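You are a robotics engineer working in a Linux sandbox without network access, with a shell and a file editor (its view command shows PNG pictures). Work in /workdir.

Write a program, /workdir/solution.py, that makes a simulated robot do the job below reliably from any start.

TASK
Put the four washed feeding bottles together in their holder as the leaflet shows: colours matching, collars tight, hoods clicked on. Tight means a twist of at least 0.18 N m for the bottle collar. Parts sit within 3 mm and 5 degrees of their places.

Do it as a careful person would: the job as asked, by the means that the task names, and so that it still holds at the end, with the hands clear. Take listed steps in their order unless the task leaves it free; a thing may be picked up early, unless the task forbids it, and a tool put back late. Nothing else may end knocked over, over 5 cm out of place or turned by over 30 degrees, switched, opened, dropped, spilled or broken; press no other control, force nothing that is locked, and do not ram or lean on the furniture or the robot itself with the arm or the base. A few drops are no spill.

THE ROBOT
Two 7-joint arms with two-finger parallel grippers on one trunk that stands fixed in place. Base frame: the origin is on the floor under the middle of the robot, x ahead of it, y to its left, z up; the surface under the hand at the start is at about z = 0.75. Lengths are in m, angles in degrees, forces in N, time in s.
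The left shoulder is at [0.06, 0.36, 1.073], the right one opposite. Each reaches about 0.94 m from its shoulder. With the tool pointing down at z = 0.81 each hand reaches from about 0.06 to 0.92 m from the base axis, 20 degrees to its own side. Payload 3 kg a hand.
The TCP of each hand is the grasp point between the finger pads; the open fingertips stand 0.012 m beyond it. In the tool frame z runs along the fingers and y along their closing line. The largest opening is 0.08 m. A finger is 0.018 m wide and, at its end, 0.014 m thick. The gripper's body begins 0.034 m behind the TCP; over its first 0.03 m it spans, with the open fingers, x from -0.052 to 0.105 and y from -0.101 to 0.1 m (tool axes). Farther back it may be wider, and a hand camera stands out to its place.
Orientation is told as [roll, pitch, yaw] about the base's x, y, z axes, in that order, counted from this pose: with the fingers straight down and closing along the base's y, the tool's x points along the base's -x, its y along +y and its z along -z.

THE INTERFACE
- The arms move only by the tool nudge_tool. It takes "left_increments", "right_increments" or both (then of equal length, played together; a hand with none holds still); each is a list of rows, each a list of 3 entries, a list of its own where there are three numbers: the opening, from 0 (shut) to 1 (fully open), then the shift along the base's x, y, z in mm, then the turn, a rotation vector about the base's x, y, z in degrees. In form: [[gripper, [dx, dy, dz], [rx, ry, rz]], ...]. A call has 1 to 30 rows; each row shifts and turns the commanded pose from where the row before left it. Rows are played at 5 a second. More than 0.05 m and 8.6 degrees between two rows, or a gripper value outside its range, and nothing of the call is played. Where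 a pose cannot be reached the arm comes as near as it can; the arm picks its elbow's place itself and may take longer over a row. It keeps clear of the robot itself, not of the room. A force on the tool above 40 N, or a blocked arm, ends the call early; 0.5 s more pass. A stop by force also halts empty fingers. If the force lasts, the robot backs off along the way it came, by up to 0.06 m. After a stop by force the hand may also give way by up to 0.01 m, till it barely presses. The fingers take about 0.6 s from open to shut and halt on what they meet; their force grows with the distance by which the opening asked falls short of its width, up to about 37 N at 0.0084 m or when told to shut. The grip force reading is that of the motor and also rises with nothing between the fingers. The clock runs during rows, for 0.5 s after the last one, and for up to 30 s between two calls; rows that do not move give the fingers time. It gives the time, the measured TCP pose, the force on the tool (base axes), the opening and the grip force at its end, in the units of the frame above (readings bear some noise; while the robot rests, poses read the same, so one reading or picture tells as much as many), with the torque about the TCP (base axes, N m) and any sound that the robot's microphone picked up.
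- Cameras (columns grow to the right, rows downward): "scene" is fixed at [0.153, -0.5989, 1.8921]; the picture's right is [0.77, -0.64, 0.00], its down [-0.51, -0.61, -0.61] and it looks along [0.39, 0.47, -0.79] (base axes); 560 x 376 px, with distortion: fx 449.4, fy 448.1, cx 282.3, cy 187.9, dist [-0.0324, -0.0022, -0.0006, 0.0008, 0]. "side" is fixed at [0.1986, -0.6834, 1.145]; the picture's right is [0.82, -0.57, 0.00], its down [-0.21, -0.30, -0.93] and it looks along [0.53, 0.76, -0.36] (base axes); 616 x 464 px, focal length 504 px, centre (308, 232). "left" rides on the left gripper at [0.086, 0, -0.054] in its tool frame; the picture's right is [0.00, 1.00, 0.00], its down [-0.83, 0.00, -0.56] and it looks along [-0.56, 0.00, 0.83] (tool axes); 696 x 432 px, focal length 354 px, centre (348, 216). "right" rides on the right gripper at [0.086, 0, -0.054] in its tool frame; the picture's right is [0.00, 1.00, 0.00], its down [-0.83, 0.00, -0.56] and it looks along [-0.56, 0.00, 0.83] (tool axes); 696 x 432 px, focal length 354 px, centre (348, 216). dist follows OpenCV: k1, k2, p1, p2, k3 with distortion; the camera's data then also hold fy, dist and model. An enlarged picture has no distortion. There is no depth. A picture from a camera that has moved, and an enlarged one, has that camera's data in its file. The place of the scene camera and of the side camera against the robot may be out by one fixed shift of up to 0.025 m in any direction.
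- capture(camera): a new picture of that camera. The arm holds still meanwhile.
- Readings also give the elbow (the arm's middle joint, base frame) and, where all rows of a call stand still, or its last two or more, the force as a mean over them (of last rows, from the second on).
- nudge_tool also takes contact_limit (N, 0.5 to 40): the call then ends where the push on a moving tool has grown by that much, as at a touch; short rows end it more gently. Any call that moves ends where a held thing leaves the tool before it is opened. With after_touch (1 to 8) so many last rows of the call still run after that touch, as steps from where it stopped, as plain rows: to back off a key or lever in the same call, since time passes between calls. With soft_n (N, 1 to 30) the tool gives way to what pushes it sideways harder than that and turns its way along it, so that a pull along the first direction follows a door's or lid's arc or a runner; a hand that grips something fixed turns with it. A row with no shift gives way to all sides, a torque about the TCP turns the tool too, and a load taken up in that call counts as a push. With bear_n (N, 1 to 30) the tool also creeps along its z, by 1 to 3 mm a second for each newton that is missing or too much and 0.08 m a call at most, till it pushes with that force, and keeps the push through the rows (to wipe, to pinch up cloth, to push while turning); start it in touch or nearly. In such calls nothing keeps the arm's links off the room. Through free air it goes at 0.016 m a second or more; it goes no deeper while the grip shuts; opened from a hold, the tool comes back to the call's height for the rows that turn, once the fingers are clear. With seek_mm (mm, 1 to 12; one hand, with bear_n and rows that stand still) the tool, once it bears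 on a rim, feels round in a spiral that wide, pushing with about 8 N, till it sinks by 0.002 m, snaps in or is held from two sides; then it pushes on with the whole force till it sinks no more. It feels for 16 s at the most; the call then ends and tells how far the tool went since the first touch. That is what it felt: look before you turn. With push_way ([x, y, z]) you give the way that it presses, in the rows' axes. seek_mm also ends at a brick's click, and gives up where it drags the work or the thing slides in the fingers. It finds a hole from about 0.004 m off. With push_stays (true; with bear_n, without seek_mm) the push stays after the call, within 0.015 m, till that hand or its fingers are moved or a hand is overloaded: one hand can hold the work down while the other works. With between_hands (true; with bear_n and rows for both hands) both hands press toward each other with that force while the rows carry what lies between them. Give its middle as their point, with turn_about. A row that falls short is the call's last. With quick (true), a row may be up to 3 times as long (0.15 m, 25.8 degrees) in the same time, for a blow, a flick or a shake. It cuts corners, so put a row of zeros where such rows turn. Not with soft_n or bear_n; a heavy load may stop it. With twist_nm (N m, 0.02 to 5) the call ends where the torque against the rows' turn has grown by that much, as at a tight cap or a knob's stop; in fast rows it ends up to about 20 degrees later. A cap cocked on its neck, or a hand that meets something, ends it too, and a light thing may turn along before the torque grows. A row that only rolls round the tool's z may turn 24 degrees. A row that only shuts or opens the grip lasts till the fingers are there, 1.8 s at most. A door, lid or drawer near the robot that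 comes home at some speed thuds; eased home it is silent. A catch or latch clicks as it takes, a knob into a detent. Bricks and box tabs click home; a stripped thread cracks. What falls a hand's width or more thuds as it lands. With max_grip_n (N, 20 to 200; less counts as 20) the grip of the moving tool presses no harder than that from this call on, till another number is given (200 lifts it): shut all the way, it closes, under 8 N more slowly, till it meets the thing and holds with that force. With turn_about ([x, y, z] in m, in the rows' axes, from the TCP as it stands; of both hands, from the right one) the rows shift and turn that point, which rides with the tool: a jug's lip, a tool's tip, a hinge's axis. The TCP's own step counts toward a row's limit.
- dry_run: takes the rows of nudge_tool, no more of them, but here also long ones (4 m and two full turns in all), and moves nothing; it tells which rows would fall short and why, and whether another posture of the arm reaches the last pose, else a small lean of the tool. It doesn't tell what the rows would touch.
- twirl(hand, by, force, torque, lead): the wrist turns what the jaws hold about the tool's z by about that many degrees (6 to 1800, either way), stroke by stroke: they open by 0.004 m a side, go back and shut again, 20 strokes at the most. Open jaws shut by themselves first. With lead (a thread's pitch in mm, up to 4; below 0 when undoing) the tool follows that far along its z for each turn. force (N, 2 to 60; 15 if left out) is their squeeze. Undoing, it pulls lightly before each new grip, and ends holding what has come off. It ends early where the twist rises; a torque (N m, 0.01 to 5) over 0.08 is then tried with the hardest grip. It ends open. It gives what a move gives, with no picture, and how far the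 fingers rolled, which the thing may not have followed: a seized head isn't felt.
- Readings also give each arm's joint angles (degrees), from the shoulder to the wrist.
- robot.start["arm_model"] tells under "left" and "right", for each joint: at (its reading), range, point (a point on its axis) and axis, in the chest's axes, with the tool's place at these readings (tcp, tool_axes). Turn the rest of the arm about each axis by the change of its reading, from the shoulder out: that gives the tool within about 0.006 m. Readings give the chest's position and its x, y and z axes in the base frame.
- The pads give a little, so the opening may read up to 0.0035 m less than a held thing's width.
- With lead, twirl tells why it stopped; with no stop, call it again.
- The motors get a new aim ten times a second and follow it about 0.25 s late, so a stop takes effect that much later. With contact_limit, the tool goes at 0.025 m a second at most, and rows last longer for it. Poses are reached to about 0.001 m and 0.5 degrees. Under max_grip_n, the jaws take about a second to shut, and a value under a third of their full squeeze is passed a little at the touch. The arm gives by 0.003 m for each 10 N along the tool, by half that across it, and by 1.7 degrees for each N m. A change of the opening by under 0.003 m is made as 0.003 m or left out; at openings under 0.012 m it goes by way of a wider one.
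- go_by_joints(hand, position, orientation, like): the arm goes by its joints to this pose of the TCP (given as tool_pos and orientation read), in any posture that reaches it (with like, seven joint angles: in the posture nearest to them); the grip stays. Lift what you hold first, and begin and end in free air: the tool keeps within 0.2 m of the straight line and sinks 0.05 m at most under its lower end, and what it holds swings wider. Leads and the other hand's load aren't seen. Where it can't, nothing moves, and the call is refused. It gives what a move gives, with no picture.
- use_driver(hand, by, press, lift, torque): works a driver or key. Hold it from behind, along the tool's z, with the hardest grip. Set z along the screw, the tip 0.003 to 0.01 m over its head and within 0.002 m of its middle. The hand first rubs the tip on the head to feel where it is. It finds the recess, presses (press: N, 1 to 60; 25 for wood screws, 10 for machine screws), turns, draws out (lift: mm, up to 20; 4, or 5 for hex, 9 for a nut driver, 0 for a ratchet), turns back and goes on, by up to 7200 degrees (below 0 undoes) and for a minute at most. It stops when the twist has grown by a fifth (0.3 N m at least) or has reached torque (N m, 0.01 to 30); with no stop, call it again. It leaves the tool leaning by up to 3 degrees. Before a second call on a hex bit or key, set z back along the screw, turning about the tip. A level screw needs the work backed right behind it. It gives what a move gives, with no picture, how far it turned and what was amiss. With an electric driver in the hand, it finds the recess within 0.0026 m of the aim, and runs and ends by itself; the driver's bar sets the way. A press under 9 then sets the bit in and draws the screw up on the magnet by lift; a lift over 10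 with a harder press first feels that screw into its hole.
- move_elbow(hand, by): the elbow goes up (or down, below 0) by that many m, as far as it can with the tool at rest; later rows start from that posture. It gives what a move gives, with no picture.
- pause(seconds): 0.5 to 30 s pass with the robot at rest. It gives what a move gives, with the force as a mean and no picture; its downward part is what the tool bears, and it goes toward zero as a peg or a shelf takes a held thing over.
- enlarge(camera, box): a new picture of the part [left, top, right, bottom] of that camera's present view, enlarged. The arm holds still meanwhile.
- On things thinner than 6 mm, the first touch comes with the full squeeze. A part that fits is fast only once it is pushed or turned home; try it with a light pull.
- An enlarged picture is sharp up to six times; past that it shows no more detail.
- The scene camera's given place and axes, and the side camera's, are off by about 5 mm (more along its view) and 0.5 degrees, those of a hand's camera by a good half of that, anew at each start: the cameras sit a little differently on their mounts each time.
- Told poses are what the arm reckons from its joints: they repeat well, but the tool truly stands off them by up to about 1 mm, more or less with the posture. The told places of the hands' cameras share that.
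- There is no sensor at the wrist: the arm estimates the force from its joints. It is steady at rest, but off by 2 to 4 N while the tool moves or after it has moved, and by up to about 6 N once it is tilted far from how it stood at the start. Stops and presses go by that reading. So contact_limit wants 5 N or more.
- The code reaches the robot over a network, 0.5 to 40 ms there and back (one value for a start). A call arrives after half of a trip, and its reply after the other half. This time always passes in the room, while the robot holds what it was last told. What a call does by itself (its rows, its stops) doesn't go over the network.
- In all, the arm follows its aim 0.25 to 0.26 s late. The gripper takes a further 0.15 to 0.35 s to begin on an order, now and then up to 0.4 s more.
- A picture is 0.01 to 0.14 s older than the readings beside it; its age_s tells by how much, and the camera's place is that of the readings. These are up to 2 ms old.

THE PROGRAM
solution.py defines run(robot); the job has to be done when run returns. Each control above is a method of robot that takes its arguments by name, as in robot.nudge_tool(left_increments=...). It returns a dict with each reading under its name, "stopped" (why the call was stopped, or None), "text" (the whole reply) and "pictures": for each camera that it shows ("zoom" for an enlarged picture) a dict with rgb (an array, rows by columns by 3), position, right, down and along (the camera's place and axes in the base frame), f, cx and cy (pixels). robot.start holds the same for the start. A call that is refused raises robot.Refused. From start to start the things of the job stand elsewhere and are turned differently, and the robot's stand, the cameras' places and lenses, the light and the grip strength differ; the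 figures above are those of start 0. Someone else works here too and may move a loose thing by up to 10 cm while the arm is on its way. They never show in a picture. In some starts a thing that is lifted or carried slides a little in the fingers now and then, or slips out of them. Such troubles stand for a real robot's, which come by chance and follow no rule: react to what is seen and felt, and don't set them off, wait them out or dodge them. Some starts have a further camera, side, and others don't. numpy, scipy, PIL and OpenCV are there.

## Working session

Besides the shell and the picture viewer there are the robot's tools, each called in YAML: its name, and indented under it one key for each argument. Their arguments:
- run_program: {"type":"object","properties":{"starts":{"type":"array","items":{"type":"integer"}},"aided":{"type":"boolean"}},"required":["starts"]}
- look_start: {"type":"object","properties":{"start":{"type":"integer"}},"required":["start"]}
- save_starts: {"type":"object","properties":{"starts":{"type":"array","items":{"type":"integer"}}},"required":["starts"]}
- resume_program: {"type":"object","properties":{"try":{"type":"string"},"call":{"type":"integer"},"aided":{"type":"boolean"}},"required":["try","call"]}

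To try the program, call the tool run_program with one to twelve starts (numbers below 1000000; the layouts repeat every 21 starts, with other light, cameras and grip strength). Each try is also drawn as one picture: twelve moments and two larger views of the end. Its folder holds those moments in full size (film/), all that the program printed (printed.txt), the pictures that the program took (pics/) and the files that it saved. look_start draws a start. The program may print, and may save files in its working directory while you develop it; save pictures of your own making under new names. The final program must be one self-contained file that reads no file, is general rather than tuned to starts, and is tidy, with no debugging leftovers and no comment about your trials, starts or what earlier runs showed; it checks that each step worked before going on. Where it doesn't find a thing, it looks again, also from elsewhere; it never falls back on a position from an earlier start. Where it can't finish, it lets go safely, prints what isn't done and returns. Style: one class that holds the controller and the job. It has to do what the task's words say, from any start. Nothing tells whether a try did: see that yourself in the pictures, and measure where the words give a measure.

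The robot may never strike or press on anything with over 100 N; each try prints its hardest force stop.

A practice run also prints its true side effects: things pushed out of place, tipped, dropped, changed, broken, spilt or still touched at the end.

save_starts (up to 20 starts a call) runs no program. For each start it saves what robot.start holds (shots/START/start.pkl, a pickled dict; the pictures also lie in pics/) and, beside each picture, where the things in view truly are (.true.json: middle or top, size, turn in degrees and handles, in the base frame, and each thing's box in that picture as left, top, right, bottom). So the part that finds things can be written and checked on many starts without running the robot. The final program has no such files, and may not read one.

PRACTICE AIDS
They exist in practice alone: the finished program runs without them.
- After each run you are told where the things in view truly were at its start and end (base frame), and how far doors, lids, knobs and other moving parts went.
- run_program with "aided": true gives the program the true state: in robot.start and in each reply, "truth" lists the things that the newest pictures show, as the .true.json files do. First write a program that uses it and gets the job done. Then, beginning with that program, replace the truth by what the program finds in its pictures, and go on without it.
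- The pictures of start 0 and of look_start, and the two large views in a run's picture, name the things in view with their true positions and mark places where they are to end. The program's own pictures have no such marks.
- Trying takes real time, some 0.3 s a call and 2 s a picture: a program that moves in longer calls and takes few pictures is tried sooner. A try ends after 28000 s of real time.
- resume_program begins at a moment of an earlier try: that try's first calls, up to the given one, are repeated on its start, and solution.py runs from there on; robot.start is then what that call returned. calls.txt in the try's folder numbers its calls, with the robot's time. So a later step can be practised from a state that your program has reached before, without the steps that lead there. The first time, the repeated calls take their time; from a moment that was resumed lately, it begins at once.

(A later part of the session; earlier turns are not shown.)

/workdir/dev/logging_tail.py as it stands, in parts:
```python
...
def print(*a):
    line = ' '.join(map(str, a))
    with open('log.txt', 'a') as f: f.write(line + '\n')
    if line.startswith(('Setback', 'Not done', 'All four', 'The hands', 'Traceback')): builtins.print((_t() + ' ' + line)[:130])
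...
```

```bash
cd /workdir; sed -n 84,140p runs/034_start282/log.txt | cut -c1-260; sed -n 236,256p runs/034_start282/log.txt | cut -c1-260; awk '$1>=48 && $1<=52 || $1>=380 && $1<=430 || $1>=775 && $1<=805' runs/034_start282/trace.txt | cut -c1-200
```

```text
[272 t457]    stack yellow [728.5 -62.5 760. ] d[ 0.8  0.2 -0. ] off-ring [0.6 0.6] q [0.41, 0.41]  ERR [ 0.5 -0.5 -0. ] tilt 0
[275 t466]    down [ 0.4 -0.4  0.6] F [-1.7, 1.8, 5.3] tilt 45
[280 t471]    stack yellow [728.3 -62.7 760. ] d[-0.2 -0.1 -0. ] off-ring [0.7 0.5] q [0.34, 0.63]  ERR [ 0.3 -0.7 -0. ] tilt 0
[280 t471]    seated tube/white [728.8 -62.7 806.7] t0 q0.67 off [ 0.4 -0.   0.7]  ERR [0.9 0.  0.7] tilt 0
[280 t471] STEP tube wall 761 cpu 98
[280 t471]  take left tube/white [885.9 222.2 754.6] t79 q0.60 slant -90 w0.008
[287 t505]    seen tube/white [885.2 223.  754.5] t79 q0.55 moved [-0.8  0.8 -0.2]  ERR [0.2 0.7 0.4] tilt 78 tool [20.1, -11.3, -58.5] w 0.08 0.0
[287 t505] FAILED
Setback: the left hand has no room at the white tube
[308 t538]    posture right [-19.3, 47.6, 56.4, 77.0, -61.8, 53.1, -132.6] [-5.8, -50.1, 0.0, 149.6, 0.0, 80.3, -5.5]
[324 t557] SURVEY [ 0.7305 -0.0231  0.76  ] 4 blocks; wanted [] cpu 22 [array([ 0.7, -0. ,  0.5]), array([-0. ,  0.3,  3.2])]
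   weak: []
[324 t557] STEP tube wall 917 cpu 146
[324 t557]  take left tube/white [886.1 221.9 754.7] t79 q0.54 slant -90 w0.008
[326 t592]    posture left [-5.9, 42.7, 43.2, 69.8, -49.2, 54.5, -135.9] [-5.6, -50.1, -0.2, 149.6, -0.2, 80.4, -5.8]
[333 t600]    seen tube/white [885.5 222.9 756. ] t81 q0.49 moved [-0.1  0.9 -0.2]  ERR [0.8 0.4 0.6] tilt 78 tool [20.2, -11.4, -59.1] w 0.08 0.2
[333 t600] FAILED
Setback: the left hand has no room at the white tube
[369 t655] SURVEY [ 0.7306 -0.0231  0.76  ] 4 blocks; wanted [] cpu 24 [array([ 0.7, -0.1,  0.4]), array([-0.1,  0.5,  3.2])]
   weak: []
[369 t655] STEP tube wall 1081 cpu 196
[369 t655]  take left tube/white [886. 222. 755.] t79 q0.56 slant -90 w0.008
[373 t697]    posture left [-3.9, 64.4, 37.2, 45.7, -46.1, 58.3, -29.4] [12.2, 58.0, 0.3, 43.2, -7.7, 57.5, -41.2]
[382 t709]    down [-0.2  0.   0.5] F [-1.7, 0.7, -1.0] tilt 23
[383 t711]    seen tube/white [885.4 223.  754.7] t79 q0.54 moved [-0.7  0.9 -0.2]  ERR [-1.6 -4.4 -0.7] tilt 78 tool [19.8, -10.5, -58.3] w 0.0064 37.4
[386 t713]    held d[ 0.1  0.3 -0.7] da[-0.   2.7  0.2] q0.28 w0.0064 f37.2  ERR [ 1.  -1.7 -0.4] tilt 78
[386 t713]  set down tube/white [588.9  38.9 753.9] t78 q0.00
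[391 t720]    held d[0.9 0.7 1. ] da[ 0.  -0.5  0.4] q0.55 w0.0064 f37.6  ERR [-0.8 -0.9 -0.6] tilt 74
[393 t724]    stop stopped in row 8 (left hand): the force on the tool changed by as much as was asked None [0.5548, 0.0291, 0.776] F [-2.3, -0.7, 0.3] w 0.0064
[393 t724]    down [0.6 0.6 1.4] F [-2.3, -0.7, 0.3] tilt 14
[396 t729] STEP tube wall 1188 cpu 222
[396 t729]  take right tube/white [588.9  38.9 753.9] t78 q0.00 slant 60 w0.015
[406 t750]    down [ 0.6 -0.8  0.4] F [-0.3, 0.3, 0.6] tilt 19
[407 t752]    seen tube/white [591.8  43.1 754.1] t78 q0.66 moved [1.9 7.7 0. ]  ERR [-1.5 -0.4  0.5] tilt 78 tool [-3.7, -18.3, 14.3] w 0.0128 36.7
[410 t754]    held d[ 3.5 -0.4  7. ] da[0.1 5.5 0.1] q0.45 w0.0128 f37.3  ERR [-1.  -2.9 -4.1] tilt 78
[417 t763]    held d[-5.2  0.2 -5.7] da[-0.  -5.  -0.1] q0.58 w0.0128 f36.9  ERR [-2.1 -0.1  0.1] tilt 6
[417 t763]    stack green [ 720.6 -139.4  760. ] d[-0.6  0.9 -0. ] off-ring [0.3 0.8] q [0.0, 0.55]  ERR [-0.4 -0.4 -0. ] tilt 0
[420 t771]    down [-0.1  0.5  0.8] F [-0.9, 1.3, 1.2] tilt 59
[425 t777]    stack green [ 720.9 -139.1  760. ] d[ 0.3  0.3 -0. ] off-ring [0.4 1. ] q [0.0, 0.73]  ERR [-0.1 -0.1 -0. ] tilt 0
[425 t777]    seated tube/white [ 720.5 -139.2  806.9] t0 q0.57 off [-0.4 -0.1  0.9]  ERR [-0.2 -0.9  0.9] tilt 0
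[425 t777] STEP teat wall 1255 cpu 226
[425 t777]  take right teat/amber [ 645.  -237.7  758.7] t1 q0.67 slant 0 w0.025
[427 t786]    posture right [-140.2, -45.7, 125.6, 79.2, 87.3, 106.8, 59.2] [-5.6, -49.8, -0.3, 149.4, 0.0, 80.4, -6.0]
[436 t799]    down [-1.  -0.1 -0.1] F [0.9, 1.2, 0.5] tilt 0
[437 t800]    stop stopped in row 2 (right hand): the held thing left the tool None [0.6435, -0.2382, 0.7752] F [1.2, 0.8, 0.5] w 0.0174
[438 t802]    seen teat/amber [ 644.6 -238.2  758.7] t0 q0.65 moved [-0.5 -0.3 -0. ]  ERR [-0.4 -0.2  0.4] tilt 1 tool [0.2, -0.6, 0.0] w 0.0182 23.0
[441 t804]    lost teat/amber [ 645.7 -238.4  824.1] t1 q0.37 0.0212 0.0
[441 t804] FAILED
Setback: the teat is not in the right hand
[477 t854] SURVEY [ 0.7305 -0.0231  0.76  ] 4 blocks; wanted [] cpu 22 [array([-0.2,  0.8,  0.5]), array([-0.2,  0.5,  3.3])]
   weak: []
[477 t854] STEP teat wall 1368 cpu 250
[477 t854]  take right teat/amber [ 680.5 -472.2  750.1] t0 q0.62 slant 0 w0.025
[479 t883]    posture left [-4.6, 58.6, 57.5, 53.6, -65.9, 63.5, -136.7] [-5.9, -50.1, 0.0, 149.6, 0.0, 80.4, -5.7]
[488 t897]    down [-0.2  0.1 -0.1] F [0.0, 0.6, 0.7] tilt 0
[489 t899]    stop stopped in row 3 (right hand): the held thing left the tool None [0.6806, -0.472, 0.7667] F [-0.1, 0.5, 0.0] w 0.0172
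[490 t900]    seen teat/amber [ 680.8 -472.2  750.1] t0 q0.70 moved [0.2 0.1 0. ]  ERR [ 0.8 -0.1 -0.2] tilt 0 tool [-0.2, 0.4, 75.1] w 0.022 3.2
[766 t1363]    bear {'bear_n': 6} [0.7353, 0.0155, 0.8821] F [-4.9, -0.2, 7.2] w 0.0482 
[767 t1369]    bear {'bear_n': 6} [0.7357, 0.016, 0.8814] F [-1.4, -0.2, 3.5] w 0.048 
[773 t1376] STEP collar wall 2449 cpu 290
[773 t1376]  take right collar/pink [ 644.9 -314.9  758. ] t0 q0.56 slant -15 w0.0492
[775 t1383]    posture left [5.7, 50.8, 43.4, 51.5, -32.3, 87.4, -158.9] [-5.7, -50.1, -0.1, 149.6, -0.1, 80.3, -5.9]
[784 t1396]    down [-0.4  0.2 -0.1] F [-0.1, 0.9, 0.6] tilt 15
[785 t1398]    seen collar/pink [ 645.1 -315.3  758.1] t0 q0.60 moved [ 0.3 -0.2  0.1]  ERR [ 0.1 -0.2  0.1] tilt 0 tool [-0.2, -14.5, 60.2] w 0.0482 36.5
[788 t1400]    held d[-0.2 -0.1 -0.7] da[-0.1 -0.2  0. ] q0.72 w0.0482 f36.7  ERR [-0.1 -0.3  0.7] tilt 0
[789 t1400]    DRY right [0.7419 0.0931 0.8821] [ -0. -15.  60.] right hand would fall short: row 5, 6, 7, 8, 9, 10 (row 5: joint 1 at its end (1 is at the shoulder); short by 0.066 m and 0.0 degrees; another posture of the arm reaches the last pose)
[790 t1400]    DRY right [0.7419 0.0931 1.0821] [ -0. -15.  60.] right hand would fall short: row 5, 6, 7, 8 (row 5: joint 1 at its end (1 is at the shoulder); short by 0.081 m and 0.0 degrees; another posture of the arm reaches the last pose)
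[792 t1404] FAILED
Setback: it found no way there; nothing moved
[792 t1404]  set down collar/pink [530.5 -33.1 750. ] t0 q0.00
[797 t1409]    held d[0.3 0.  0.3] da[ 0.1 -0.1 -0. ] q0.70 w0.0482 f37.0  ERR [ 0.2 -0.4 -0.1] tilt 0
[799 t1412]    down [-0.   0.1  0.5] F [-0.3, 1.3, 3.1] tilt 15
[804 t1424]    posture right [127.9, -45.2, -82.4, 121.2, -48.9, 59.0, 6.4] [-5.5, -50.0, -0.3, 149.5, -0.2, 80.4, -5.5]
[837 t1466] SURVEY [ 0.7315 -0.0226  0.76  ] 4 blocks; wanted [] cpu 17 [array([ 0.5, -0. , -0.1]), array([0.2, 0.7, 3.3])]
   weak: []
[837 t1466] STEP collar wall 2600 cpu 309
[837 t1466]  take left collar/pink [530.5 -31.9 750.4] t0 q0.68 slant 0 w0.0492
[846 t1496]    down [ 0.3  0.9 -0.5] F [-0.8, -1.8, -0.1] tilt 1
48 nudge_tool 100.3 [0.7336, 0.0167, 0.7779] [-0.1, -0.2, 30.2] [5.0, 66.8, 34.8, 66.4, -38.6, 57.5, 73.5] [0.3719, 0.286, 1.1349] [0.3, -1.0, -0.8] [0.31, -0.04, 0.03] 0.071 0.1
49 nudge_tool 101.8 [0.7333, 0.0169, 0.7779] [-0.1, -0.2, 30.3] [5.0, 66.8, 34.8, 66.5, -38.5, 57.6, 73.6] [0.3719, 0.286, 1.1349] [-1.7, -0.7, 0.0] [0.61, -0.17, 0.06] 0.058 36.6
50 nudge_tool 102.8 [0.7333, 0.0156, 0.7778] [0.0, -0.3, 30.2] [5.2, 66.8, 34.7, 66.3, -38.5, 57.6, 73.6] [0.3721, 0.284, 1.135] [0.6, -1.8, -0.7] [0.16, 0.05, -0.05] 0.058 36.4
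51 nudge_tool 104.3 [0.7334, 0.0158, 0.7778] [0.0, -0.3, 30.2] [5.2, 66.8, 34.7, 66.3, -38.5, 57.6, 73.6] [0.372, 0.285, 1.135] [0.1, -1.1, -0.6] [0.34, -0.05, -0.1] 0.071 0.1
52 nudge_tool 105.8 [0.7334, 0.0158, 0.8479] [0.0, -0.3, 30.2] [3.9, 59.6, 36.2, 69.0, -35.6, 61.9, 72.9] [0.3621, 0.291, 1.175] [-1.2, -2.2, -0.2] [0.28, -0.22, -0.14] 0.071 0.0
380 nudge_tool 705.5 [0.9051, 0.192, 0.8029] [20.4, -10.8, -58.4] [12.3, 75.1, -0.7, 43.7, -9.2, 39.5, -38.1] [0.3791, 0.2912, 1.075] [-1.6, 0.4, -0.1] [0.11, -0.23, 0.13] 0.0204 0.0
381 nudge_tool 706.5 [0.9045, 0.1924, 0.803] [20.2, -10.4, -58.9] [12.3, 75.0, -0.6, 43.6, -9.3, 40.0, -38.8] [0.3791, 0.2912, 1.075] [-0.9, 0.4, 0.4] [0.14, -0.17, 0.08] 0.0204 0.0
382 nudge_tool 709.4 [0.9042, 0.192, 0.7734] [19.8, -10.5, -58.3] [12.2, 81.9, -0.5, 35.3, -8.8, 41.8, -38.7] [0.3768, 0.2919, 1.0361] [-1.7, 0.7, -1.0] [0.11, -0.19, 0.11] 0.0204 0.1
383 nudge_tool 710.9 [0.9043, 0.192, 0.7733] [19.8, -10.5, -58.3] [12.2, 81.9, -0.5, 35.3, -8.8, 41.8, -38.7] [0.3768, 0.2919, 1.0361] [-0.6, 0.6, 0.1] [0.11, -0.07, 0.07] 0.0064 37.4
384 nudge_tool 712.4 [0.9043, 0.1923, 0.8436] [19.9, -10.6, -58.3] [12.2, 69.3, -0.3, 48.1, -9.3, 41.4, -38.5] [0.378, 0.2919, 1.1071] [-0.8, -0.6, -0.9] [0.09, -0.12, 0.09] 0.0064 36.5
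385 nudge_tool 713.1 [0.9044, 0.1923, 0.8435] [19.9, -10.6, -58.3] [12.2, 69.3, -0.3, 48.1, -9.3, 41.4, -38.5] [0.378, 0.2919, 1.1071] [-0.8, -0.5, -1.1] [0.08, -0.13, 0.08] 0.0064 37.2
388 nudge_tool 718.9 [0.5541, 0.0281, 0.8033] [-0.1, -14.6, -162.3] [5.6, 39.4, 27.3, 108.5, -8.9, 46.1, -126.6] [0.312, 0.2971, 1.2709] [-1.9, 0.1, -1.6] [0.14, -0.15, -0.03] 0.0064 37.0
389 nudge_tool 719.8 [0.555, 0.0287, 0.8046] [-0.1, -14.6, -162.3] [5.5, 39.3, 27.4, 108.4, -8.9, 46.3, -126.7] [0.3121, 0.2981, 1.271] [-1.4, -0.4, -1.0] [0.12, -0.13, -0.1] 0.0064 36.9
390 nudge_tool 720.5 [0.5549, 0.0287, 0.8045] [-0.1, -14.6, -162.3] [5.5, 39.3, 27.4, 108.4, -8.9, 46.3, -126.7] [0.3121, 0.2981, 1.271] [-1.8, -0.5, -1.1] [0.12, -0.16, -0.1] 0.0064 37.6
392 nudge_tool 721.7 [0.5544, 0.0281, 0.7942] [0.1, -13.9, -162.3] [6.0, 40.2, 26.8, 108.7, -9.7, 44.5, -126.2] [0.315, 0.2959, 1.2669] [2.0, -1.4, -1.8] [0.24, 0.3, -0.08] 0.0064 37.3
393 nudge_tool 723.9 [0.5548, 0.0291, 0.776] [0.1, -13.9, -161.8] [6.6, 42.4, 25.9, 108.2, -10.5, 42.8, -125.7] [0.3221, 0.2941, 1.2571] [-2.3, -0.7, 0.3] [0.18, -0.25, 0.05] 0.0064 36.8
394 nudge_tool 725.2 [0.5548, 0.0292, 0.776] [0.1, -13.9, -161.8] [6.6, 42.4, 25.9, 108.2, -10.5, 42.8, -125.7] [0.3221, 0.2941, 1.2571] [-2.1, -0.7, -0.1] [0.15, -0.21, 0.04] 0.0204 0.0
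395 nudge_tool 726.7 [0.5549, 0.0295, 0.846] [0.1, -13.9, -161.8] [3.7, 34.3, 29.5, 109.8, -7.5, 49.2, -126.4] [0.294, 0.304, 1.2939] [-0.5, -0.9, -0.9] [0.02, 0.11, -0.22] 0.0204 0.0
396 nudge_tool 728.7 [0.5548, 0.0294, 0.8459] [0.1, -14.0, -161.8] [3.7, 34.3, 29.5, 109.8, -7.5, 49.2, -126.4] [0.294, 0.304, 1.2939] [-0.5, -0.8, -0.9] [0.01, 0.11, -0.22] 0.08 0.0
397 nudge_tool 736.5 [0.3487, 0.39, 1.1491] [-0.1, 0.2, -0.1] [-32.3, -53.4, 19.0, 149.1, 15.3, 83.3, -22.7] [-0.1011, 0.2263, 1.324] [-1.9, -0.7, -1.4] [0.19, -0.31, -0.1] 0.08 0.0
399 nudge_tool 741.5 [0.5098, 0.0141, 0.8405] [-4.2, -18.0, 19.4] [-82.6, -41.5, 128.8, 125.5, 53.5, 20.9, -10.7] [0.092, -0.1062, 1.275] [-0.3, -0.4, 0.8] [-0.13, -0.09, 0.13] 0.08 0.0
400 nudge_tool 742.4 [0.51, 0.0143, 0.842] [-4.2, -18.0, 19.4] [-82.4, -41.4, 128.5, 125.6, 53.3, 21.0, -10.6] [0.0908, -0.1059, 1.2761] [-1.3, -0.3, 0.2] [-0.07, -0.22, -0.06] 0.08 0.0
401 nudge_tool 743.1 [0.5099, 0.0143, 0.842] [-4.2, -18.0, 19.4] [-82.4, -41.4, 128.5, 125.6, 53.3, 21.0, -10.6] [0.0908, -0.1059, 1.2761] [-1.2, -0.3, 0.3] [-0.06, -0.22, -0.06] 0.08 0.1
403 nudge_tool 744.3 [0.5105, 0.0248, 0.8414] [-4.0, -17.9, 14.3] [-80.4, -44.2, 126.5, 123.5, 52.5, 24.0, -3.1] [0.083, -0.0969, 1.2651] [-0.5, 0.0, -0.2] [-0.11, -0.11, -0.11] 0.0264 0.0
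404 nudge_tool 746.6 [0.5104, 0.0264, 0.8013] [-4.4, -18.2, 14.5] [-84.7, -48.3, 132.4, 121.3, 56.8, 20.6, -5.3] [0.095, -0.0829, 1.242] [-0.5, 1.1, 1.1] [-0.16, -0.13, 0.04] 0.0264 0.1
405 nudge_tool 747.5 [0.5104, 0.0263, 0.8014] [-4.4, -18.2, 14.5] [-84.7, -48.3, 132.4, 121.3, 56.8, 20.6, -5.3] [0.095, -0.0829, 1.242] [-0.5, 1.1, 1.0] [-0.16, -0.12, 0.04] 0.0264 0.0
406 nudge_tool 750.4 [0.5112, 0.0248, 0.7718] [-3.7, -18.3, 14.3] [-88.6, -50.6, 137.2, 119.5, 61.0, 17.6, -8.5] [0.1092, -0.0761, 1.2269] [-0.3, 0.3, 0.6] [-0.07, -0.04, 0.2] 0.0264 0.0
407 nudge_tool 751.9 [0.5105, 0.0241, 0.772] [-3.7, -18.3, 14.3] [-88.6, -50.5, 137.3, 119.7, 61.1, 17.5, -8.6] [0.1092, -0.0761, 1.2269] [0.3, 1.0, 0.3] [-0.05, 0.01, 0.09] 0.0128 36.7
408 nudge_tool 753.5 [0.5106, 0.0244, 0.8414] [-3.7, -18.3, 14.3] [-80.8, -43.8, 127.0, 123.8, 52.6, 23.0, -3.3] [0.084, -0.098, 1.267] [-0.4, 1.2, 0.1] [-0.06, -0.19, -0.26] 0.0128 37.0
409 nudge_tool 754.2 [0.5107, 0.0244, 0.8413] [-3.7, -18.3, 14.3] [-80.8, -43.8, 127.0, 123.8, 52.6, 23.0, -3.3] [0.084, -0.098, 1.267] [-0.4, 0.9, 0.2] [-0.04, -0.18, -0.25] 0.0128 37.3
412 nudge_tool 758.9 [0.7208, -0.1409, 1.0924] [0.0, 54.4, -75.0] [-141.5, -41.5, 129.1, 77.7, 79.5, 102.9, 61.4] [0.294, -0.255, 1.275] [-0.9, 1.1, 2.1] [-0.18, -0.22, 0.15] 0.0128 36.7
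414 nudge_tool 761.1 [0.721, -0.14, 0.9732] [0.1, 54.4, -74.9] [-142.0, -48.7, 132.8, 82.6, 82.5, 97.4, 52.1] [0.3141, -0.2389, 1.24] [0.2, 1.7, 1.6] [-0.13, -0.2, 0.39] 0.0128 37.6
415 nudge_tool 762.0 [0.721, -0.1401, 0.9733] [0.0, 54.4, -75.0] [-142.0, -48.7, 132.7, 82.6, 82.5, 97.4, 52.1] [0.3141, -0.2389, 1.24] [0.2, 1.6, 1.6] [-0.13, -0.19, 0.39] 0.0128 37.0
416 nudge_tool 762.8 [0.721, -0.1401, 0.9733] [0.0, 54.4, -75.0] [-142.0, -48.7, 132.7, 82.6, 82.5, 97.4, 52.1] [0.3141, -0.2389, 1.24] [0.2, 1.5, 1.6] [-0.12, -0.19, 0.39] 0.0128 36.9
418 nudge_tool 764.7 [0.7214, -0.1396, 0.966] [0.7, 59.1, -74.7] [-143.0, -50.9, 132.4, 82.4, 87.4, 100.7, 50.7] [0.3199, -0.2399, 1.2292] [0.0, 2.5, 1.2] [-0.14, -0.2, 0.39] 0.0128 36.7
419 nudge_tool 765.6 [0.7208, -0.1387, 0.9665] [0.1, 59.5, -74.7] [-143.3, -51.1, 132.6, 81.8, 87.4, 101.4, 50.9] [0.3221, -0.2411, 1.2281] [-0.8, 1.3, 1.6] [-0.09, -0.22, 0.31] 0.0128 37.0
420 nudge_tool 771.3 [0.7206, -0.1388, 0.8942] [0.2, 59.5, -75.1] [-142.6, -59.0, 131.5, 81.5, 93.0, 100.8, 46.5] [0.3351, -0.2271, 1.1891] [-0.9, 1.3, 1.2] [-0.11, -0.14, 0.32] 0.0128 36.7
421 nudge_tool 772.8 [0.7206, -0.1388, 0.8942] [-0.7, 59.3, -75.8] [-142.6, -59.1, 131.4, 81.3, 92.8, 100.9, 47.0] [0.3351, -0.2271, 1.1891] [0.3, 0.9, 1.5] [-0.1, -0.13, 0.47] 0.0268 0.0
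422 nudge_tool 774.3 [0.7203, -0.1392, 0.9636] [-0.7, 59.2, -75.8] [-140.6, -53.4, 128.0, 82.3, 90.7, 103.5, 51.1] [0.3211, -0.23, 1.2209] [0.1, 1.7, 0.7] [0.05, -0.16, 0.38] 0.0268 0.1
423 nudge_tool 776.3 [0.7203, -0.1393, 0.9636] [-0.7, 59.3, -75.8] [-140.7, -53.4, 128.0, 82.3, 90.7, 103.5, 51.1] [0.3211, -0.23, 1.2209] [0.1, 1.5, 0.9] [0.05, -0.17, 0.37] 0.08 0.1
424 nudge_tool 777.0 [0.7203, -0.1393, 0.9636] [-0.7, 59.3, -75.8] [-140.7, -53.4, 128.0, 82.3, 90.7, 103.5, 51.1] [0.3211, -0.23, 1.2209] [0.0, 1.6, 0.9] [0.05, -0.18, 0.37] 0.08 0.1
426 nudge_tool 781.2 [0.7207, -0.1388, 1.0702] [-0.6, 59.3, -75.8] [-140.2, -45.7, 125.6, 79.2, 87.3, 106.8, 59.2] [0.3028, -0.2449, 1.2592] [-1.0, 1.3, 1.4] [-0.09, -0.25, 0.16] 0.08 0.0
427 go_by_joints 785.8 [0.3502, -0.39, 1.15] [0.2, 0.1, 0.2] [-5.6, -49.8, -0.3, 149.4, 0.0, 80.4, -6.0] [-0.1271, -0.3419, 1.3399] [0.6, 0.8, 1.0] [-0.16, -0.01, 0.21] 0.08 0.2
429 nudge_tool 789.7 [0.645, -0.2373, 0.8453] [0.4, 0.3, 0.0] [2.9, 27.7, 8.9, 116.7, -6.2, 36.2, 15.8] [0.2779, -0.3361, 1.3148] [-1.0, 0.0, 1.1] [-0.1, -0.19, 0.01] 0.08 0.0
430 nudge_tool 790.7 [0.6457, -0.2383, 0.8454] [1.1, 0.3, 0.0] [2.3, 27.8, 9.3, 116.7, -5.4, 36.0, 14.9] [0.279, -0.338, 1.3151] [1.1, 1.1, -0.1] [-0.07, 0.03, 0.07] 0.08 0.1
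775 go_by_joints 1383.0 [0.35, 0.3899, 1.1502] [0.0, -0.2, -0.1] [-5.7, -50.1, -0.1, 149.6, -0.1, 80.3, -5.9] [-0.129, 0.3408, 1.339] [1.1, -1.3, -0.6] [0.49, 0.18, -0.05] 0.08 0.1
777 nudge_tool 1386.7 [0.6444, -0.3142, 0.844] [0.2, -14.9, 59.7] [124.5, -44.5, -124.0, 122.2, -44.8, 31.3, -31.0] [0.2611, -0.531, 1.266] [-0.7, 0.1, 0.8] [-0.12, -0.24, 0.06] 0.08 0.0
778 nudge_tool 1387.7 [0.6449, -0.3149, 0.8441] [0.0, -15.4, 60.2] [124.2, -44.9, -123.8, 122.2, -44.9, 31.0, -31.7] [0.2599, -0.533, 1.2641] [-0.2, -0.1, -0.2] [-0.02, -0.16, 0.02] 0.08 0.0
779 nudge_tool 1388.4 [0.6449, -0.3148, 0.8441] [0.0, -15.4, 60.2] [124.2, -44.9, -123.8, 122.2, -44.9, 31.0, -31.7] [0.2599, -0.533, 1.2641] [-0.1, 0.0, -0.2] [-0.03, -0.16, 0.02] 0.08 0.1
781 nudge_tool 1390.0 [0.6457, -0.3156, 0.8449] [0.3, -14.6, 60.2] [124.5, -44.7, -123.8, 121.8, -44.7, 32.1, -31.7] [0.2608, -0.531, 1.265] [-0.6, 0.2, 2.0] [-0.04, -0.07, 0.08] 0.061 0.0
782 nudge_tool 1392.4 [0.6449, -0.315, 0.8047] [-0.1, -14.5, 60.2] [128.7, -48.1, -129.5, 120.4, -49.4, 28.5, -29.1] [0.2789, -0.5312, 1.2448] [-0.3, 0.5, -0.7] [-0.01, 0.02, 0.15] 0.061 0.0
783 nudge_tool 1393.3 [0.6448, -0.3152, 0.8047] [-0.3, -14.9, 60.3] [128.4, -48.3, -129.5, 120.6, -49.5, 27.9, -29.2] [0.2781, -0.532, 1.244] [-0.7, 0.9, 0.1] [-0.12, -0.06, 0.14] 0.061 0.1
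784 nudge_tool 1396.2 [0.6447, -0.315, 0.7745] [-0.2, -14.5, 60.3] [132.1, -50.7, -133.9, 118.9, -51.5, 25.7, -28.1] [0.2918, -0.528, 1.2289] [-0.1, 0.9, 0.6] [-0.04, -0.09, 0.19] 0.061 0.1
785 nudge_tool 1397.7 [0.6447, -0.315, 0.7745] [-0.2, -14.5, 60.2] [132.1, -50.7, -133.9, 118.9, -51.5, 25.8, -28.1] [0.2918, -0.528, 1.2289] [0.1, 0.8, 0.3] [-0.03, -0.01, 0.11] 0.0482 36.5
786 nudge_tool 1399.2 [0.6448, -0.3153, 0.8444] [-0.1, -14.5, 60.2] [124.4, -44.6, -123.8, 122.0, -45.6, 31.9, -30.9] [0.26, -0.531, 1.2661] [-0.2, 0.2, 0.6] [-0.04, -0.06, -0.19] 0.0482 36.9
787 nudge_tool 1400.0 [0.6448, -0.3153, 0.8443] [-0.2, -14.5, 60.2] [124.4, -44.6, -123.8, 122.0, -45.6, 31.8, -30.9] [0.2611, -0.5309, 1.2661] [-0.3, 0.1, 0.7] [-0.03, -0.08, -0.19] 0.0482 36.7
791 nudge_tool 1403.5 [0.6447, -0.3157, 1.0801] [-0.2, -14.4, 60.2] [100.5, -32.3, -89.6, 115.8, -25.4, 57.0, -39.3] [0.1719, -0.5111, 1.34] [-0.2, 0.4, -0.5] [0.02, -0.06, -0.01] 0.0482 37.2
794 nudge_tool 1407.6 [0.5303, -0.0325, 0.796] [0.0, -14.6, 60.0] [159.2, -46.9, -131.3, 123.4, -67.9, 24.7, 17.6] [0.333, -0.3969, 1.2492] [0.4, 0.5, 0.3] [-0.13, 0.05, 0.12] 0.0482 37.3
795 nudge_tool 1408.5 [0.5311, -0.0332, 0.7959] [0.0, -14.6, 60.0] [158.2, -47.8, -130.3, 123.2, -69.1, 25.6, 18.0] [0.334, -0.4021, 1.2461] [0.3, 1.1, 0.8] [-0.11, 0.04, 0.14] 0.0482 37.0
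796 nudge_tool 1409.2 [0.5312, -0.0332, 0.7959] [0.0, -14.6, 60.0] [158.2, -47.8, -130.3, 123.3, -69.1, 25.6, 18.0] [0.334, -0.4021, 1.2461] [0.3, 0.9, 0.8] [-0.09, 0.04, 0.15] 0.0482 37.0
798 nudge_tool 1410.4 [0.5301, -0.0334, 0.7863] [0.0, -14.6, 60.0] [157.9, -49.9, -130.2, 122.6, -72.2, 26.2, 19.8] [0.3391, -0.4049, 1.2359] [-0.5, 0.7, 0.4] [0.05, -0.14, 0.22] 0.0482 37.4
799 nudge_tool 1412.5 [0.5305, -0.0328, 0.7665] [0.0, -14.6, 60.0] [153.1, -59.4, -125.1, 120.3, -82.9, 33.2, 23.7] [0.355, -0.4339, 1.1929] [-0.3, 1.3, 3.1] [-0.21, -0.03, 0.17] 0.0482 37.2
800 nudge_tool 1413.8 [0.5305, -0.0328, 0.7665] [0.0, -14.6, 60.0] [153.1, -59.4, -125.1, 120.3, -82.9, 33.2, 23.7] [0.355, -0.4339, 1.1929] [-0.2, 1.5, 1.2] [-0.17, -0.04, 0.16] 0.0612 0.1
801 nudge_tool 1415.3 [0.5306, -0.0325, 0.8361] [0.0, -14.6, 60.0] [146.7, -53.7, -115.8, 124.4, -74.3, 37.4, 19.1] [0.3311, -0.4499, 1.2312] [0.2, 0.6, 0.2] [0.05, -0.04, -0.08] 0.0612 0.1
802 nudge_tool 1416.9 [0.5307, -0.0324, 0.836] [0.0, -14.6, 60.0] [146.7, -53.7, -115.8, 124.4, -74.3, 37.4, 19.1] [0.3311, -0.4499, 1.2312] [0.2, 0.7, 0.1] [0.04, -0.04, -0.08] 0.08 0.1
803 nudge_tool 1419.2 [0.5309, -0.0323, 1.0695] [0.0, -14.6, 60.0] [127.9, -45.2, -82.4, 121.2, -48.9, 59.0, 6.4] [0.2581, -0.481, 1.3028] [0.4, 0.5, 1.4] [-0.16, -0.04, 0.05] 0.08 0.0
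804 go_by_joints 1423.7 [0.3503, -0.39, 1.1504] [0.1, -0.1, -0.2] [-5.5, -50.0, -0.3, 149.5, -0.2, 80.4, -5.5] [-0.128, -0.342, 1.339] [0.4, 1.0, 0.7] [-0.06, 0.05, 0.2] 0.08 0.0
805 nudge_tool 1424.6 [0.3503, -0.3901, 1.1504] [0.1, -0.1, -0.2] [-5.5, -49.9, -0.3, 149.5, -0.2, 80.4, -5.5] [-0.1279, -0.3419, 1.3399] [0.3, 0.9, 0.7] [-0.05, 0.04, 0.2] 0.08 0.0
```

```bash
cd /workdir; cat > /tmp/flip.py <<'E'
import re,glob,sys
import numpy as np
for run in sorted(glob.glob('runs/034_*')):
    last={}
    for l in open(run+'/trace.txt'):
        a=re.findall(r'\[([^\]]*)\]',l)
        if len(a)<4: continue
        p=np.array(eval(a[0]));q=np.array(eval(a[2]));e=np.array(eval(a[3]))
        # hand by elbow/shoulder
        h='L' if np.linalg.norm(e-[.06,.36,1.073])<.34 and np.linalg.norm(e-[.06,.36,1.073])>.31 else 'R'
        if h in last and np.linalg.norm(last[h][1]-[.35,.39*(1 if h=='L' else -1),1.15])<.01 and np.linalg.norm(p-last[h][1])>.05 and 'nudge' in l:
            print(run[-3:],l.split()[0],h,last[h][0][:3],'->',p.round(2),q[:3], 'FLIP' if abs(q[2])>70 else '')
        last[h]=(q,p)
E
./py /tmp/flip.py > /tmp/flip.txt; grep -c . /tmp/flip.txt; grep FLIP /tmp/flip.txt; awk 'NR%4==0' /tmp/flip.txt | head -40
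```

```text
157
275 914 L [-44.8 -57.8  27. ] -> [0.69 0.24 0.95] [-114.2  -48.   112. ] FLIP
278 225 R [-20.4 -51.   10.8] -> [0.45 0.06 0.84] [-83.  -33.7 136.3] FLIP
278 362 L [-42.  -56.2  25.5] -> [0.5  0.21 1.1 ] [-59.6  -8.3  72.5] FLIP
282 399 R [-39.8 -55.4  23.8] -> [0.51 0.01 0.84] [-82.6 -41.5 128.8] FLIP
282 777 R [ 36.8 -59.4 -29.4] -> [ 0.64 -0.31  0.84] [ 124.5  -44.5 -124. ] FLIP
288 716 L [-34.7 -53.9  20.7] -> [0.66 0.01 0.95] [-107.5  -49.1  122.6] FLIP
273 59 L [ -5.7 -50.   -0.3] -> [0.64 0.53 0.91] [-9.7 21.4 -7. ] 
273 333 R [ -5.7 -50.   -0.1] -> [0.46 0.11 0.84] [21.6 31.6 26.2] 
273 475 L [  2.  -50.3  -5.8] -> [ 0.47 -0.08  0.84] [44.6 27.6  4.5] 
273 623 L [ -5.7 -50.   -0.1] -> [0.67 0.09 0.95] [ 4.7 29.8 22.2] 
273 778 L [ -5.7 -49.8  -0.2] -> [0.49 0.18 0.83] [ 4.7 14.  16.9] 
273 931 L [ -9.  -50.3   2.4] -> [0.66 0.24 1.06] [16.4 11.7 -5.6] 
275 3 L [  0.3 -50.1  -4.6] -> [0.57 0.05 1.13] [14.  14.8 17.6] 
275 290 L [ 20.1 -52.8 -18.8] -> [0.61 0.35 1.05] [ 25.1  15.7 -26.5] 
275 400 L [-15.4 -50.3   7.1] -> [0.59 0.26 1.1 ] [-10.6  12.2  22.2] 
275 515 R [-30.5 -52.7  17.7] -> [ 0.64 -0.05  1.09] [-3.3 42.5 46.9] 
275 621 L [ -5.8 -50.   -0.1] -> [0.7  0.08 0.95] [ 7.3 35.3 20.1] 
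275 791 L [ -5.8 -50.2  -0.1] -> [0.7  0.16 1.06] [18.4 21.8 -0.8] 
275 898 R [ -5.5 -50.   -0.3] -> [0.6  0.02 1.11] [17.1 37.4 23.9] 
278 3 L [  2.4 -50.3  -6.1] -> [0.57 0.05 1.13] [15.9 14.5 15.2] 
278 225 R [-20.4 -51.   10.8] -> [0.45 0.06 0.84] [-83.  -33.7 136.3] FLIP
278 352 L [-41.  -56.   24.9] -> [0.49 0.12 0.97] [-7.  -7.3 34.5] 
278 486 R [ -5.8 -49.9  -0.1] -> [ 0.58 -0.14  0.85] [ 8.1 23.6 14.6] 
278 665 R [  9.1 -51.2 -11.2] -> [ 0.59 -0.23  0.84] [23.3 21.  -9.3] 
278 855 L [ -5.7 -49.9  -0.2] -> [0.61 0.11 1.06] [27.5 10.  -3.3] 
278 953 L [ -5.7 -49.9  -0.2] -> [ 0.62 -0.04  1.06] [27.7 26.  10.4] 
278 1131 R [-11.8 -50.1   4.3] -> [ 0.51 -0.02  1.11] [ 2.1 15.3 34.9] 
282 41 L [-33.  -53.6  19.6] -> [0.73 0.02 0.85] [ 3.1 59.8 36.9] 
282 310 L [-14.8 -50.2   6.8] -> [0.63 0.09 1.07] [ 1.6 31.8 28.6] 
282 372 L [-39.5 -55.9  24. ] -> [0.91 0.19 0.97] [-3.9 64.4 37.2] 
282 463 L [-32.1 -53.4  18.8] -> [0.67 0.11 1.09] [-7.1 43.3 45.8] 
282 806 R [ -5.5 -49.9  -0.3] -> [ 0.67 -0.18  1.11] [ 6.  32.1 13.4] 
282 967 L [ -5.6 -50.1  -0.1] -> [0.73 0.02 1.06] [21.9 42.9  9.1] 
285 24 R [  3.6 -50.3  -7.1] -> [ 0.57 -0.07  1.04] [17.1 20.9 10.4] 
285 279 L [-38.8 -55.7  23.3] -> [0.72 0.32 0.99] [-19.7  35.2  40.6] 
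285 452 R [  5.8 -50.4  -8.8] -> [ 0.66 -0.37  0.83] [ 16.   30.5 -17.1] 
285 576 R [ 30.5 -56.8 -25.9] -> [ 0.52 -0.21  0.85] [ 40.8  14.1 -21.5] 
285 762 L [ -8.  -49.7   1.6] -> [0.65 0.05 1.06] [21.7 22.2  7.4] 
288 24 R [  4.1 -50.5  -7.5] -> [ 0.59 -0.02  1.04] [20.  27.8 11.9] 
288 211 L [ -5.5 -50.   -0.4] -> [0.57 0.24 1.07] [ 0.6  9.1 11.3] 
288 490 R [-28.2 -52.1  16.5] -> [ 0.51 -0.24  0.85] [-27.6  14.8  39.9] 
288 605 L [-29.  -52.7  17.1] -> [0.67 0.09 0.95] [-14.5  36.5  46.5] 
288 690 R [-13.5 -50.1   5.6] -> [ 0.79 -0.32  0.83] [-3.4 50.   8.4] 
288 814 L [ -5.8 -50.    0. ] -> [ 0.64 -0.17  0.84] [30.5 54.7 18.5] 
288 969 L [ -8.7 -49.8   2. ] -> [0.67 0.24 1.06] [16.6 12.9 -6.2] 
```

```bash
cd /workdir; grep -n -B8 -A6 "no way" runs/034_start288/log.txt | cut -c1-300; awk '$1>=160 && $1<=190' runs/034_start288/trace.txt | cut -c1-170; sed -n 170,180p runs/034_start288/calls.txt
```

```text
44-[154 t281]    held d[-1.2  0.2  0. ] da[-0.   0.2  0.1] q0.79 w0.0486 f31.9  ERR [ 1.2 -0.8  0.4] tilt 90
45-[156 t284]    down [-0.2  0.5  0.5] F [-0.7, -1.9, -0.4] tilt 14
46-[159 t289] STEP bottle wall 482 cpu 73
47-[159 t289]  take left bottle/yellow [518.   71.3 774.9] t90 q0.00 slant 60 w0.05
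48-[170 t304]    down [-0.2  0.3  0.3] F [-3.1, 0.3, 2.0] tilt 30
49-[171 t305]    seen bottle/yellow [518.2  70.1 774.6] t90 q0.82 moved [-0.3 -1.3 -0.4]  ERR [ 0.1  0.  -0.5] tilt 90 tool [-0.1, -30.1, -78.8] w 0.0486 32.4
50-[174 t308]    held d[ 0.7  0.7 -0.1] da[0.1 0.1 0.1] q0.58 w0.0486 f32.2  ERR [ 0.5 -0.1 -0.1] tilt 90
51-[177 t313] FAILED
52:Setback: it found no way there; nothing moved
53-[177 t313]  set down bottle/yellow [507.4 126.3 750. ] t0 q0.00
54-[184 t320]    held d[-0.3  0.3  0. ] da[0.  0.1 0. ] q0.55 w0.0486 f31.9  ERR [ 0.5 -2.  -0.3] tilt 0
55-[186 t324]    down [-0.1 -0.   0.2] F [-2.7, 0.6, 3.7] tilt 60
56-[191 t337]    posture left [136.9, 65.1, -93.5, 150.0, 56.0, 11.1, -159.8] [-5.5, -50.1, -0.4, 149.6, -0.2, 80.4, -5.7]
57-[209 t361]    posture right [-4.2, 47.8, 55.2, 74.2, -65.2, 59.4, -119.7] [-5.7, -50.0, -0.1, 149.5, -0.2, 80.4, -5.7]
58-[225 t380] SURVEY [0.667  0.1263 0.76  ] 4 blocks; wanted [] cpu 24 [array([ 1.3,  1. , -0.2]), array([ 0.7,  0.3, -1.1])]
161 nudge_tool 292.5 [0.501, 0.1583, 0.9748] [0.3, -30.1, -79.1] [-25.0, -8.8, 45.2, 144.6, 56.4, 38.7, -103.0] [0.0929, 0.3109, 1.3942] [-1.2, -0.4, 0.9] [0.12, -0.05, 0
163 nudge_tool 294.9 [0.5012, 0.1572, 0.8451] [-0.1, -30.1, -79.4] [-25.5, 19.4, 48.7, 143.7, 56.8, 13.5, -114.4] [0.228, 0.371, 1.3529] [-2.4, -1.4, 2.8] [0.27, -0.25, 0
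164 nudge_tool 295.9 [0.5012, 0.1573, 0.8451] [-0.1, -30.1, -78.9] [-25.5, 19.5, 48.9, 143.8, 57.3, 13.2, -114.3] [0.228, 0.371, 1.3529] [-2.2, -1.7, 3.7] [0.33, -0.19, 0
165 nudge_tool 296.6 [0.5011, 0.1573, 0.8451] [-0.1, -30.1, -78.9] [-25.5, 19.5, 48.8, 143.8, 57.3, 13.2, -114.3] [0.228, 0.371, 1.3529] [-2.2, -1.8, 3.8] [0.34, -0.19, 0
167 nudge_tool 297.8 [0.5015, 0.1563, 0.8441] [-0.1, -30.1, -78.9] [-25.3, 19.8, 48.8, 143.6, 57.2, 12.9, -114.3] [0.2291, 0.3721, 1.352] [-2.1, -1.6, 2.4] [0.25, -0.21, 
168 nudge_tool 300.1 [0.5007, 0.1563, 0.8042] [-0.1, -30.1, -78.4] [-25.1, 29.4, 48.6, 141.7, 58.5, 5.4, -119.5] [0.27, 0.3899, 1.322] [-1.2, 0.2, 1.7] [0.11, -0.15, 0.5]
169 nudge_tool 301.1 [0.5007, 0.1563, 0.8043] [-0.1, -30.1, -78.4] [-25.0, 29.4, 48.6, 141.7, 58.5, 5.5, -119.5] [0.27, 0.3899, 1.322] [-1.2, 0.1, 1.7] [0.12, -0.17, 0.53
170 nudge_tool 303.8 [0.5006, 0.1565, 0.7748] [-0.1, -30.1, -78.4] [-25.4, 36.8, 48.6, 139.7, 58.2, 0.4, -123.1] [0.2969, 0.4041, 1.2929] [-3.1, 0.3, 2.0] [-0.01, -0.42, 
171 nudge_tool 305.4 [0.5005, 0.1563, 0.7747] [-0.1, -30.1, -78.8] [-25.2, 36.6, 48.3, 139.7, 57.9, 0.8, -123.1] [0.2969, 0.4029, 1.294] [-2.2, -0.1, 2.0] [0.02, -0.31, 0
172 nudge_tool 306.9 [0.5006, 0.1565, 0.8443] [-0.1, -30.1, -78.8] [-26.4, 20.0, 49.9, 143.9, 56.8, 12.5, -113.9] [0.2289, 0.3738, 1.3521] [-1.2, -0.4, 2.4] [0.06, -0.24,
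173 nudge_tool 307.6 [0.5006, 0.1565, 0.8442] [-0.1, -30.1, -78.8] [-26.4, 20.0, 49.8, 143.9, 56.7, 12.5, -113.9] [0.2289, 0.3738, 1.3521] [-1.3, -0.3, 2.3] [0.05, -0.26,
176 nudge_tool 312.9 [0.664, 0.0884, 1.0473] [0.4, 60.4, -179.7] [91.4, 35.5, -62.7, 128.1, 34.4, -16.0, -169.3] [0.128, 0.1441, 1.3078] [-3.9, 0.5, -0.3] [-0.59, -0.36, 
179 nudge_tool 316.1 [0.5073, 0.1269, 1.0374] [0.8, 59.8, -164.5] [134.4, 62.1, -87.4, 150.5, 58.5, 5.2, -159.7] [-0.078, 0.102, 1.2179] [-2.1, -0.6, -1.9] [-0.45, -0.47,
181 nudge_tool 318.5 [0.5063, 0.1267, 0.8671] [-0.1, 59.7, -165.3] [108.9, 58.2, -52.4, 145.3, 59.9, -20.3, -148.8] [0.0261, 0.06, 1.197] [-2.5, 0.3, -1.7] [-0.43, -0.69,
182 nudge_tool 319.4 [0.5072, 0.127, 0.8673] [-0.1, 59.7, -164.8] [109.5, 59.0, -52.9, 145.0, 60.7, -19.1, -148.9] [0.023, 0.058, 1.1929] [-3.6, 0.3, -2.0] [-0.45, -0.71,
183 nudge_tool 320.2 [0.5072, 0.127, 0.8673] [-0.1, 59.7, -164.8] [109.5, 59.0, -52.9, 145.0, 60.7, -19.1, -148.9] [0.023, 0.058, 1.1929] [-3.8, 0.2, -2.0] [-0.42, -0.71,
185 nudge_tool 321.4 [0.507, 0.1278, 0.8577] [0.0, 60.2, -164.7] [108.2, 60.1, -51.2, 144.5, 60.5, -20.5, -147.5] [0.0272, 0.0552, 1.1858] [-3.4, 0.5, -0.2] [-0.67, -0.4,
186 nudge_tool 323.5 [0.5069, 0.1274, 0.8378] [0.9, 59.8, -164.0] [105.3, 61.2, -48.1, 143.3, 59.2, -22.4, -145.0] [0.0391, 0.0511, 1.177] [-2.7, 0.6, 3.7] [-0.68, -0.5, 
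187 nudge_tool 324.9 [0.5069, 0.1274, 0.8378] [0.8, 59.8, -164.0] [105.3, 61.2, -48.1, 143.3, 59.2, -22.4, -145.0] [0.0391, 0.0511, 1.177] [-3.3, 1.0, 1.5] [-0.69, -0.47,
188 nudge_tool 326.4 [0.5067, 0.1273, 0.9077] [0.8, 59.7, -164.0] [115.5, 56.7, -60.2, 147.4, 61.4, -15.1, -152.4] [0.001, 0.0709, 1.2119] [-3.3, 0.5, -1.1] [-0.57, -0.58
189 nudge_tool 328.0 [0.5067, 0.1272, 0.9077] [0.8, 59.8, -164.0] [115.6, 56.7, -60.2, 147.4, 61.4, -15.1, -152.4] [0.0009, 0.0699, 1.212] [-3.4, 0.4, -1.1] [-0.56, -0.59
190 nudge_tool 330.1 [0.5069, 0.1271, 1.0701] [0.8, 59.8, -164.1] [136.9, 65.1, -93.5, 150.0, 56.0, 11.1, -159.8] [-0.0909, 0.1049, 1.2108] [-2.2, 0.4, -1.1] [-0.66, -0.5
170 303.8 s nudge_tool
171 305.4 s nudge_tool
172 306.9 s nudge_tool
173 307.6 s nudge_tool
174 307.7 s capture
175 307.9 s dry_run
176 312.9 s nudge_tool
177 313.5 s dry_run
178 316.1 s nudge_tool
179 316.1 s dry_run
180 318.5 s nudge_tool
```

```bash
cd /workdir; grep -h -A1 -E "held thing left" runs/03[34]_*/log.txt | grep -E "seen teat|left the tool" | cut -c1-220 | sed -e 's/moved.*tool/../' | head -60; grep -h "seen teat" runs/03[34]_*/log.txt | sed -e 's/.*tool//' | awk '{print $(NF-1), $NF}' | sort | tr '\n' ';'
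```

```text
[124 t227]    stop stopped in row 3 (right hand): the held thing left the tool None [0.6816, -0.4731, 0.7675] F [-0.1, 0.5, -0.5] w 0.0216
[124 t227]    seen teat/amber [ 681.1 -472.8  750.4] t0 q0.59 .. [0.2, -0.3, 74.9] w 0.0216 3.6
[219 t392]    stop stopped in row 3 (right hand): the held thing left the tool None [0.6442, -0.2385, 0.7755] F [0.3, 0.4, 0.4] w 0.0174
[222 t396]    seen teat/amber [ 644.3 -238.3  758.5] t0 q0.60 .. [0.3, -0.4, -0.1] w 0.08 0.1
[108 t190]    stop stopped in row 2 (right hand): the held thing left the tool None [0.6717, -0.1388, 0.7759] F [-0.5, -1.2, -0.5] w 0.0174
[111 t194]    seen teat/amber [ 671.5 -138.6  758.7] t0 q0.66 .. [0.1, -0.3, -0.1] w 0.0798 0.0
[160 t287]    stop stopped in row 1 (right hand): the held thing left the tool None [0.6731, -0.1388, 0.8441] F [-0.8, -0.7, -0.2] w 0.0213
[121 t222]    stop stopped in row 3 (right hand): the held thing left the tool None [0.6677, -0.1357, 0.7748] F [-0.6, 0.4, 0.4] w 0.0178
[124 t227]    seen teat/amber [ 666.7 -135.5  758.9] t0 q0.66 .. [0.1, -0.5, -0.2] w 0.08 0.0
[453 t730]    stop stopped in row 3 (right hand): the held thing left the tool None [0.5313, -0.1154, 0.7759] F [-0.9, -1.4, 0.0] w 0.0215
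[454 t732]    seen teat/amber [ 532.2 -115.4  759.2] t1 q0.55 .. [0.3, -0.8, 0.0] w 0.0215 4.3
[484 t776]    stop stopped in row 3 (left hand): the held thing left the tool None [0.4679, -0.0812, 0.7749] F [0.3, -1.2, 1.3] w 0.0207
[485 t777]    seen teat/amber [474.6 -80.6 757.5] t23 q0.73 .. [-11.6, 4.6, 151.5] w 0.0207 5.9
[514 t821]    stop stopped in row 3 (right hand): the held thing left the tool None [0.8339, -0.1539, 0.7689] F [-1.2, -0.8, -0.5] w 0.0172
[515 t822]    seen teat/amber [ 834.3 -153.6  751.3] t1 q0.57 .. [0.3, -16.1, -0.4] w 0.0218 3.3
[361 t598]    stop stopped in row 3 (right hand): the held thing left the tool None [0.7626, -0.0658, 0.7771] F [-0.2, -0.9, 0.1] w 0.0212
[362 t599]    seen teat/amber [762.9 -65.6 758.6] t0 q0.67 .. [0.4, -15.4, 74.8] w 0.0212 4.1
[391 t642]    stop stopped in row 3 (left hand): the held thing left the tool None [0.5141, -0.1219, 0.774] F [1.0, -0.3, -0.1] w 0.0175
[392 t644]    seen teat/amber [ 520.6 -121.7  757. ] t21 q0.75 .. [10.4, 3.0, -150.7] w 0.0173 18.7
[473 t784]    stop stopped in row 3 (left hand): the held thing left the tool None [0.57, -0.1194, 0.7749] F [0.2, 1.4, -0.9] w 0.0214
[474 t785]    seen teat/amber [ 560.6 -131.3  776.5] t110 q0.83 .. [0.5, 35.2, 55.3] w 0.0214 3.4
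[494 t874]    stop stopped in row 2 (right hand): the held thing left the tool None [0.5744, -0.1372, 0.776] F [-0.8, -1.5, -1.6] w 0.0171
[495 t875]    seen teat/amber [ 574.5 -137.7  758.8] t1 q0.60 .. [0.1, -0.3, 15.0] w 0.0213 3.4
[551 t950]    stop stopped in row 3 (right hand): the held thing left the tool None [0.5052, -0.3217, 0.7754] F [-0.7, -2.8, -0.1] w 0.0168
[552 t952]    seen teat/amber [ 504.8 -321.5  758.3] t1 q0.59 .. [0.2, -0.6, 14.8] w 0.022 2.7
[581 t997]    stop stopped in row 3 (left hand): the held thing left the tool None [0.4639, -0.1323, 0.7776] F [-2.0, -1.1, 2.5] w 0.0213
[582 t998]    seen teat/amber [ 464.2 -132.   758.6] t1 q0.58 .. [0.4, -15.2, -45.4] w 0.0213 3.0
[1045 t1872]    stop stopped in row 3 (right hand): the held thing left the tool None [0.5608, -0.3401, 0.7776] F [0.1, -1.6, -1.1] w 0.0476
[1109 t1968]    stop stopped in row 12 (right hand): the held thing left the tool thud [0.7229, -0.0348, 1.0026] F [1.2, -1.9, -2.6] w 0.0458
[437 t800]    stop stopped in row 2 (right hand): the held thing left the tool None [0.6435, -0.2382, 0.7752] F [1.2, 0.8, 0.5] w 0.0174
[438 t802]    seen teat/amber [ 644.6 -238.2  758.7] t0 q0.65 .. [0.2, -0.6, 0.0] w 0.0182 23.0
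[489 t899]    stop stopped in row 3 (right hand): the held thing left the tool None [0.6806, -0.472, 0.7667] F [-0.1, 0.5, 0.0] w 0.0172
[490 t900]    seen teat/amber [ 680.8 -472.2  750.1] t0 q0.70 .. [-0.2, 0.4, 75.1] w 0.022 3.2
0.0173 18.7;0.0182 23.0;0.0207 5.9;0.0212 4.1;0.0213 3.0;0.0213 3.4;0.0214 3.4;0.0215 4.3;0.0216 3.6;0.0216 4.0;0.0217 2.4;0.0218 2.2;0.0218 2.3;0.0218 2.5;0.0218 3.3;0.0218 3.4;0.0218 3.5;0.022 2.0;0.022 2.7;0.022 3.1;0.022 3.2;0.022 3.3;0.0221 2.0;0.0221 2.7;0.0221 2.7;0.0221 3.2;0.0222 2.2;0.0222 2.8;0.0222 3.5;0.0223 2.3;0.0224 2.2;0.0224 2.4;0.0224 4.8;0.0798 0.0;0.08 0.0;0.08 0.1;0.08 0.1;
```

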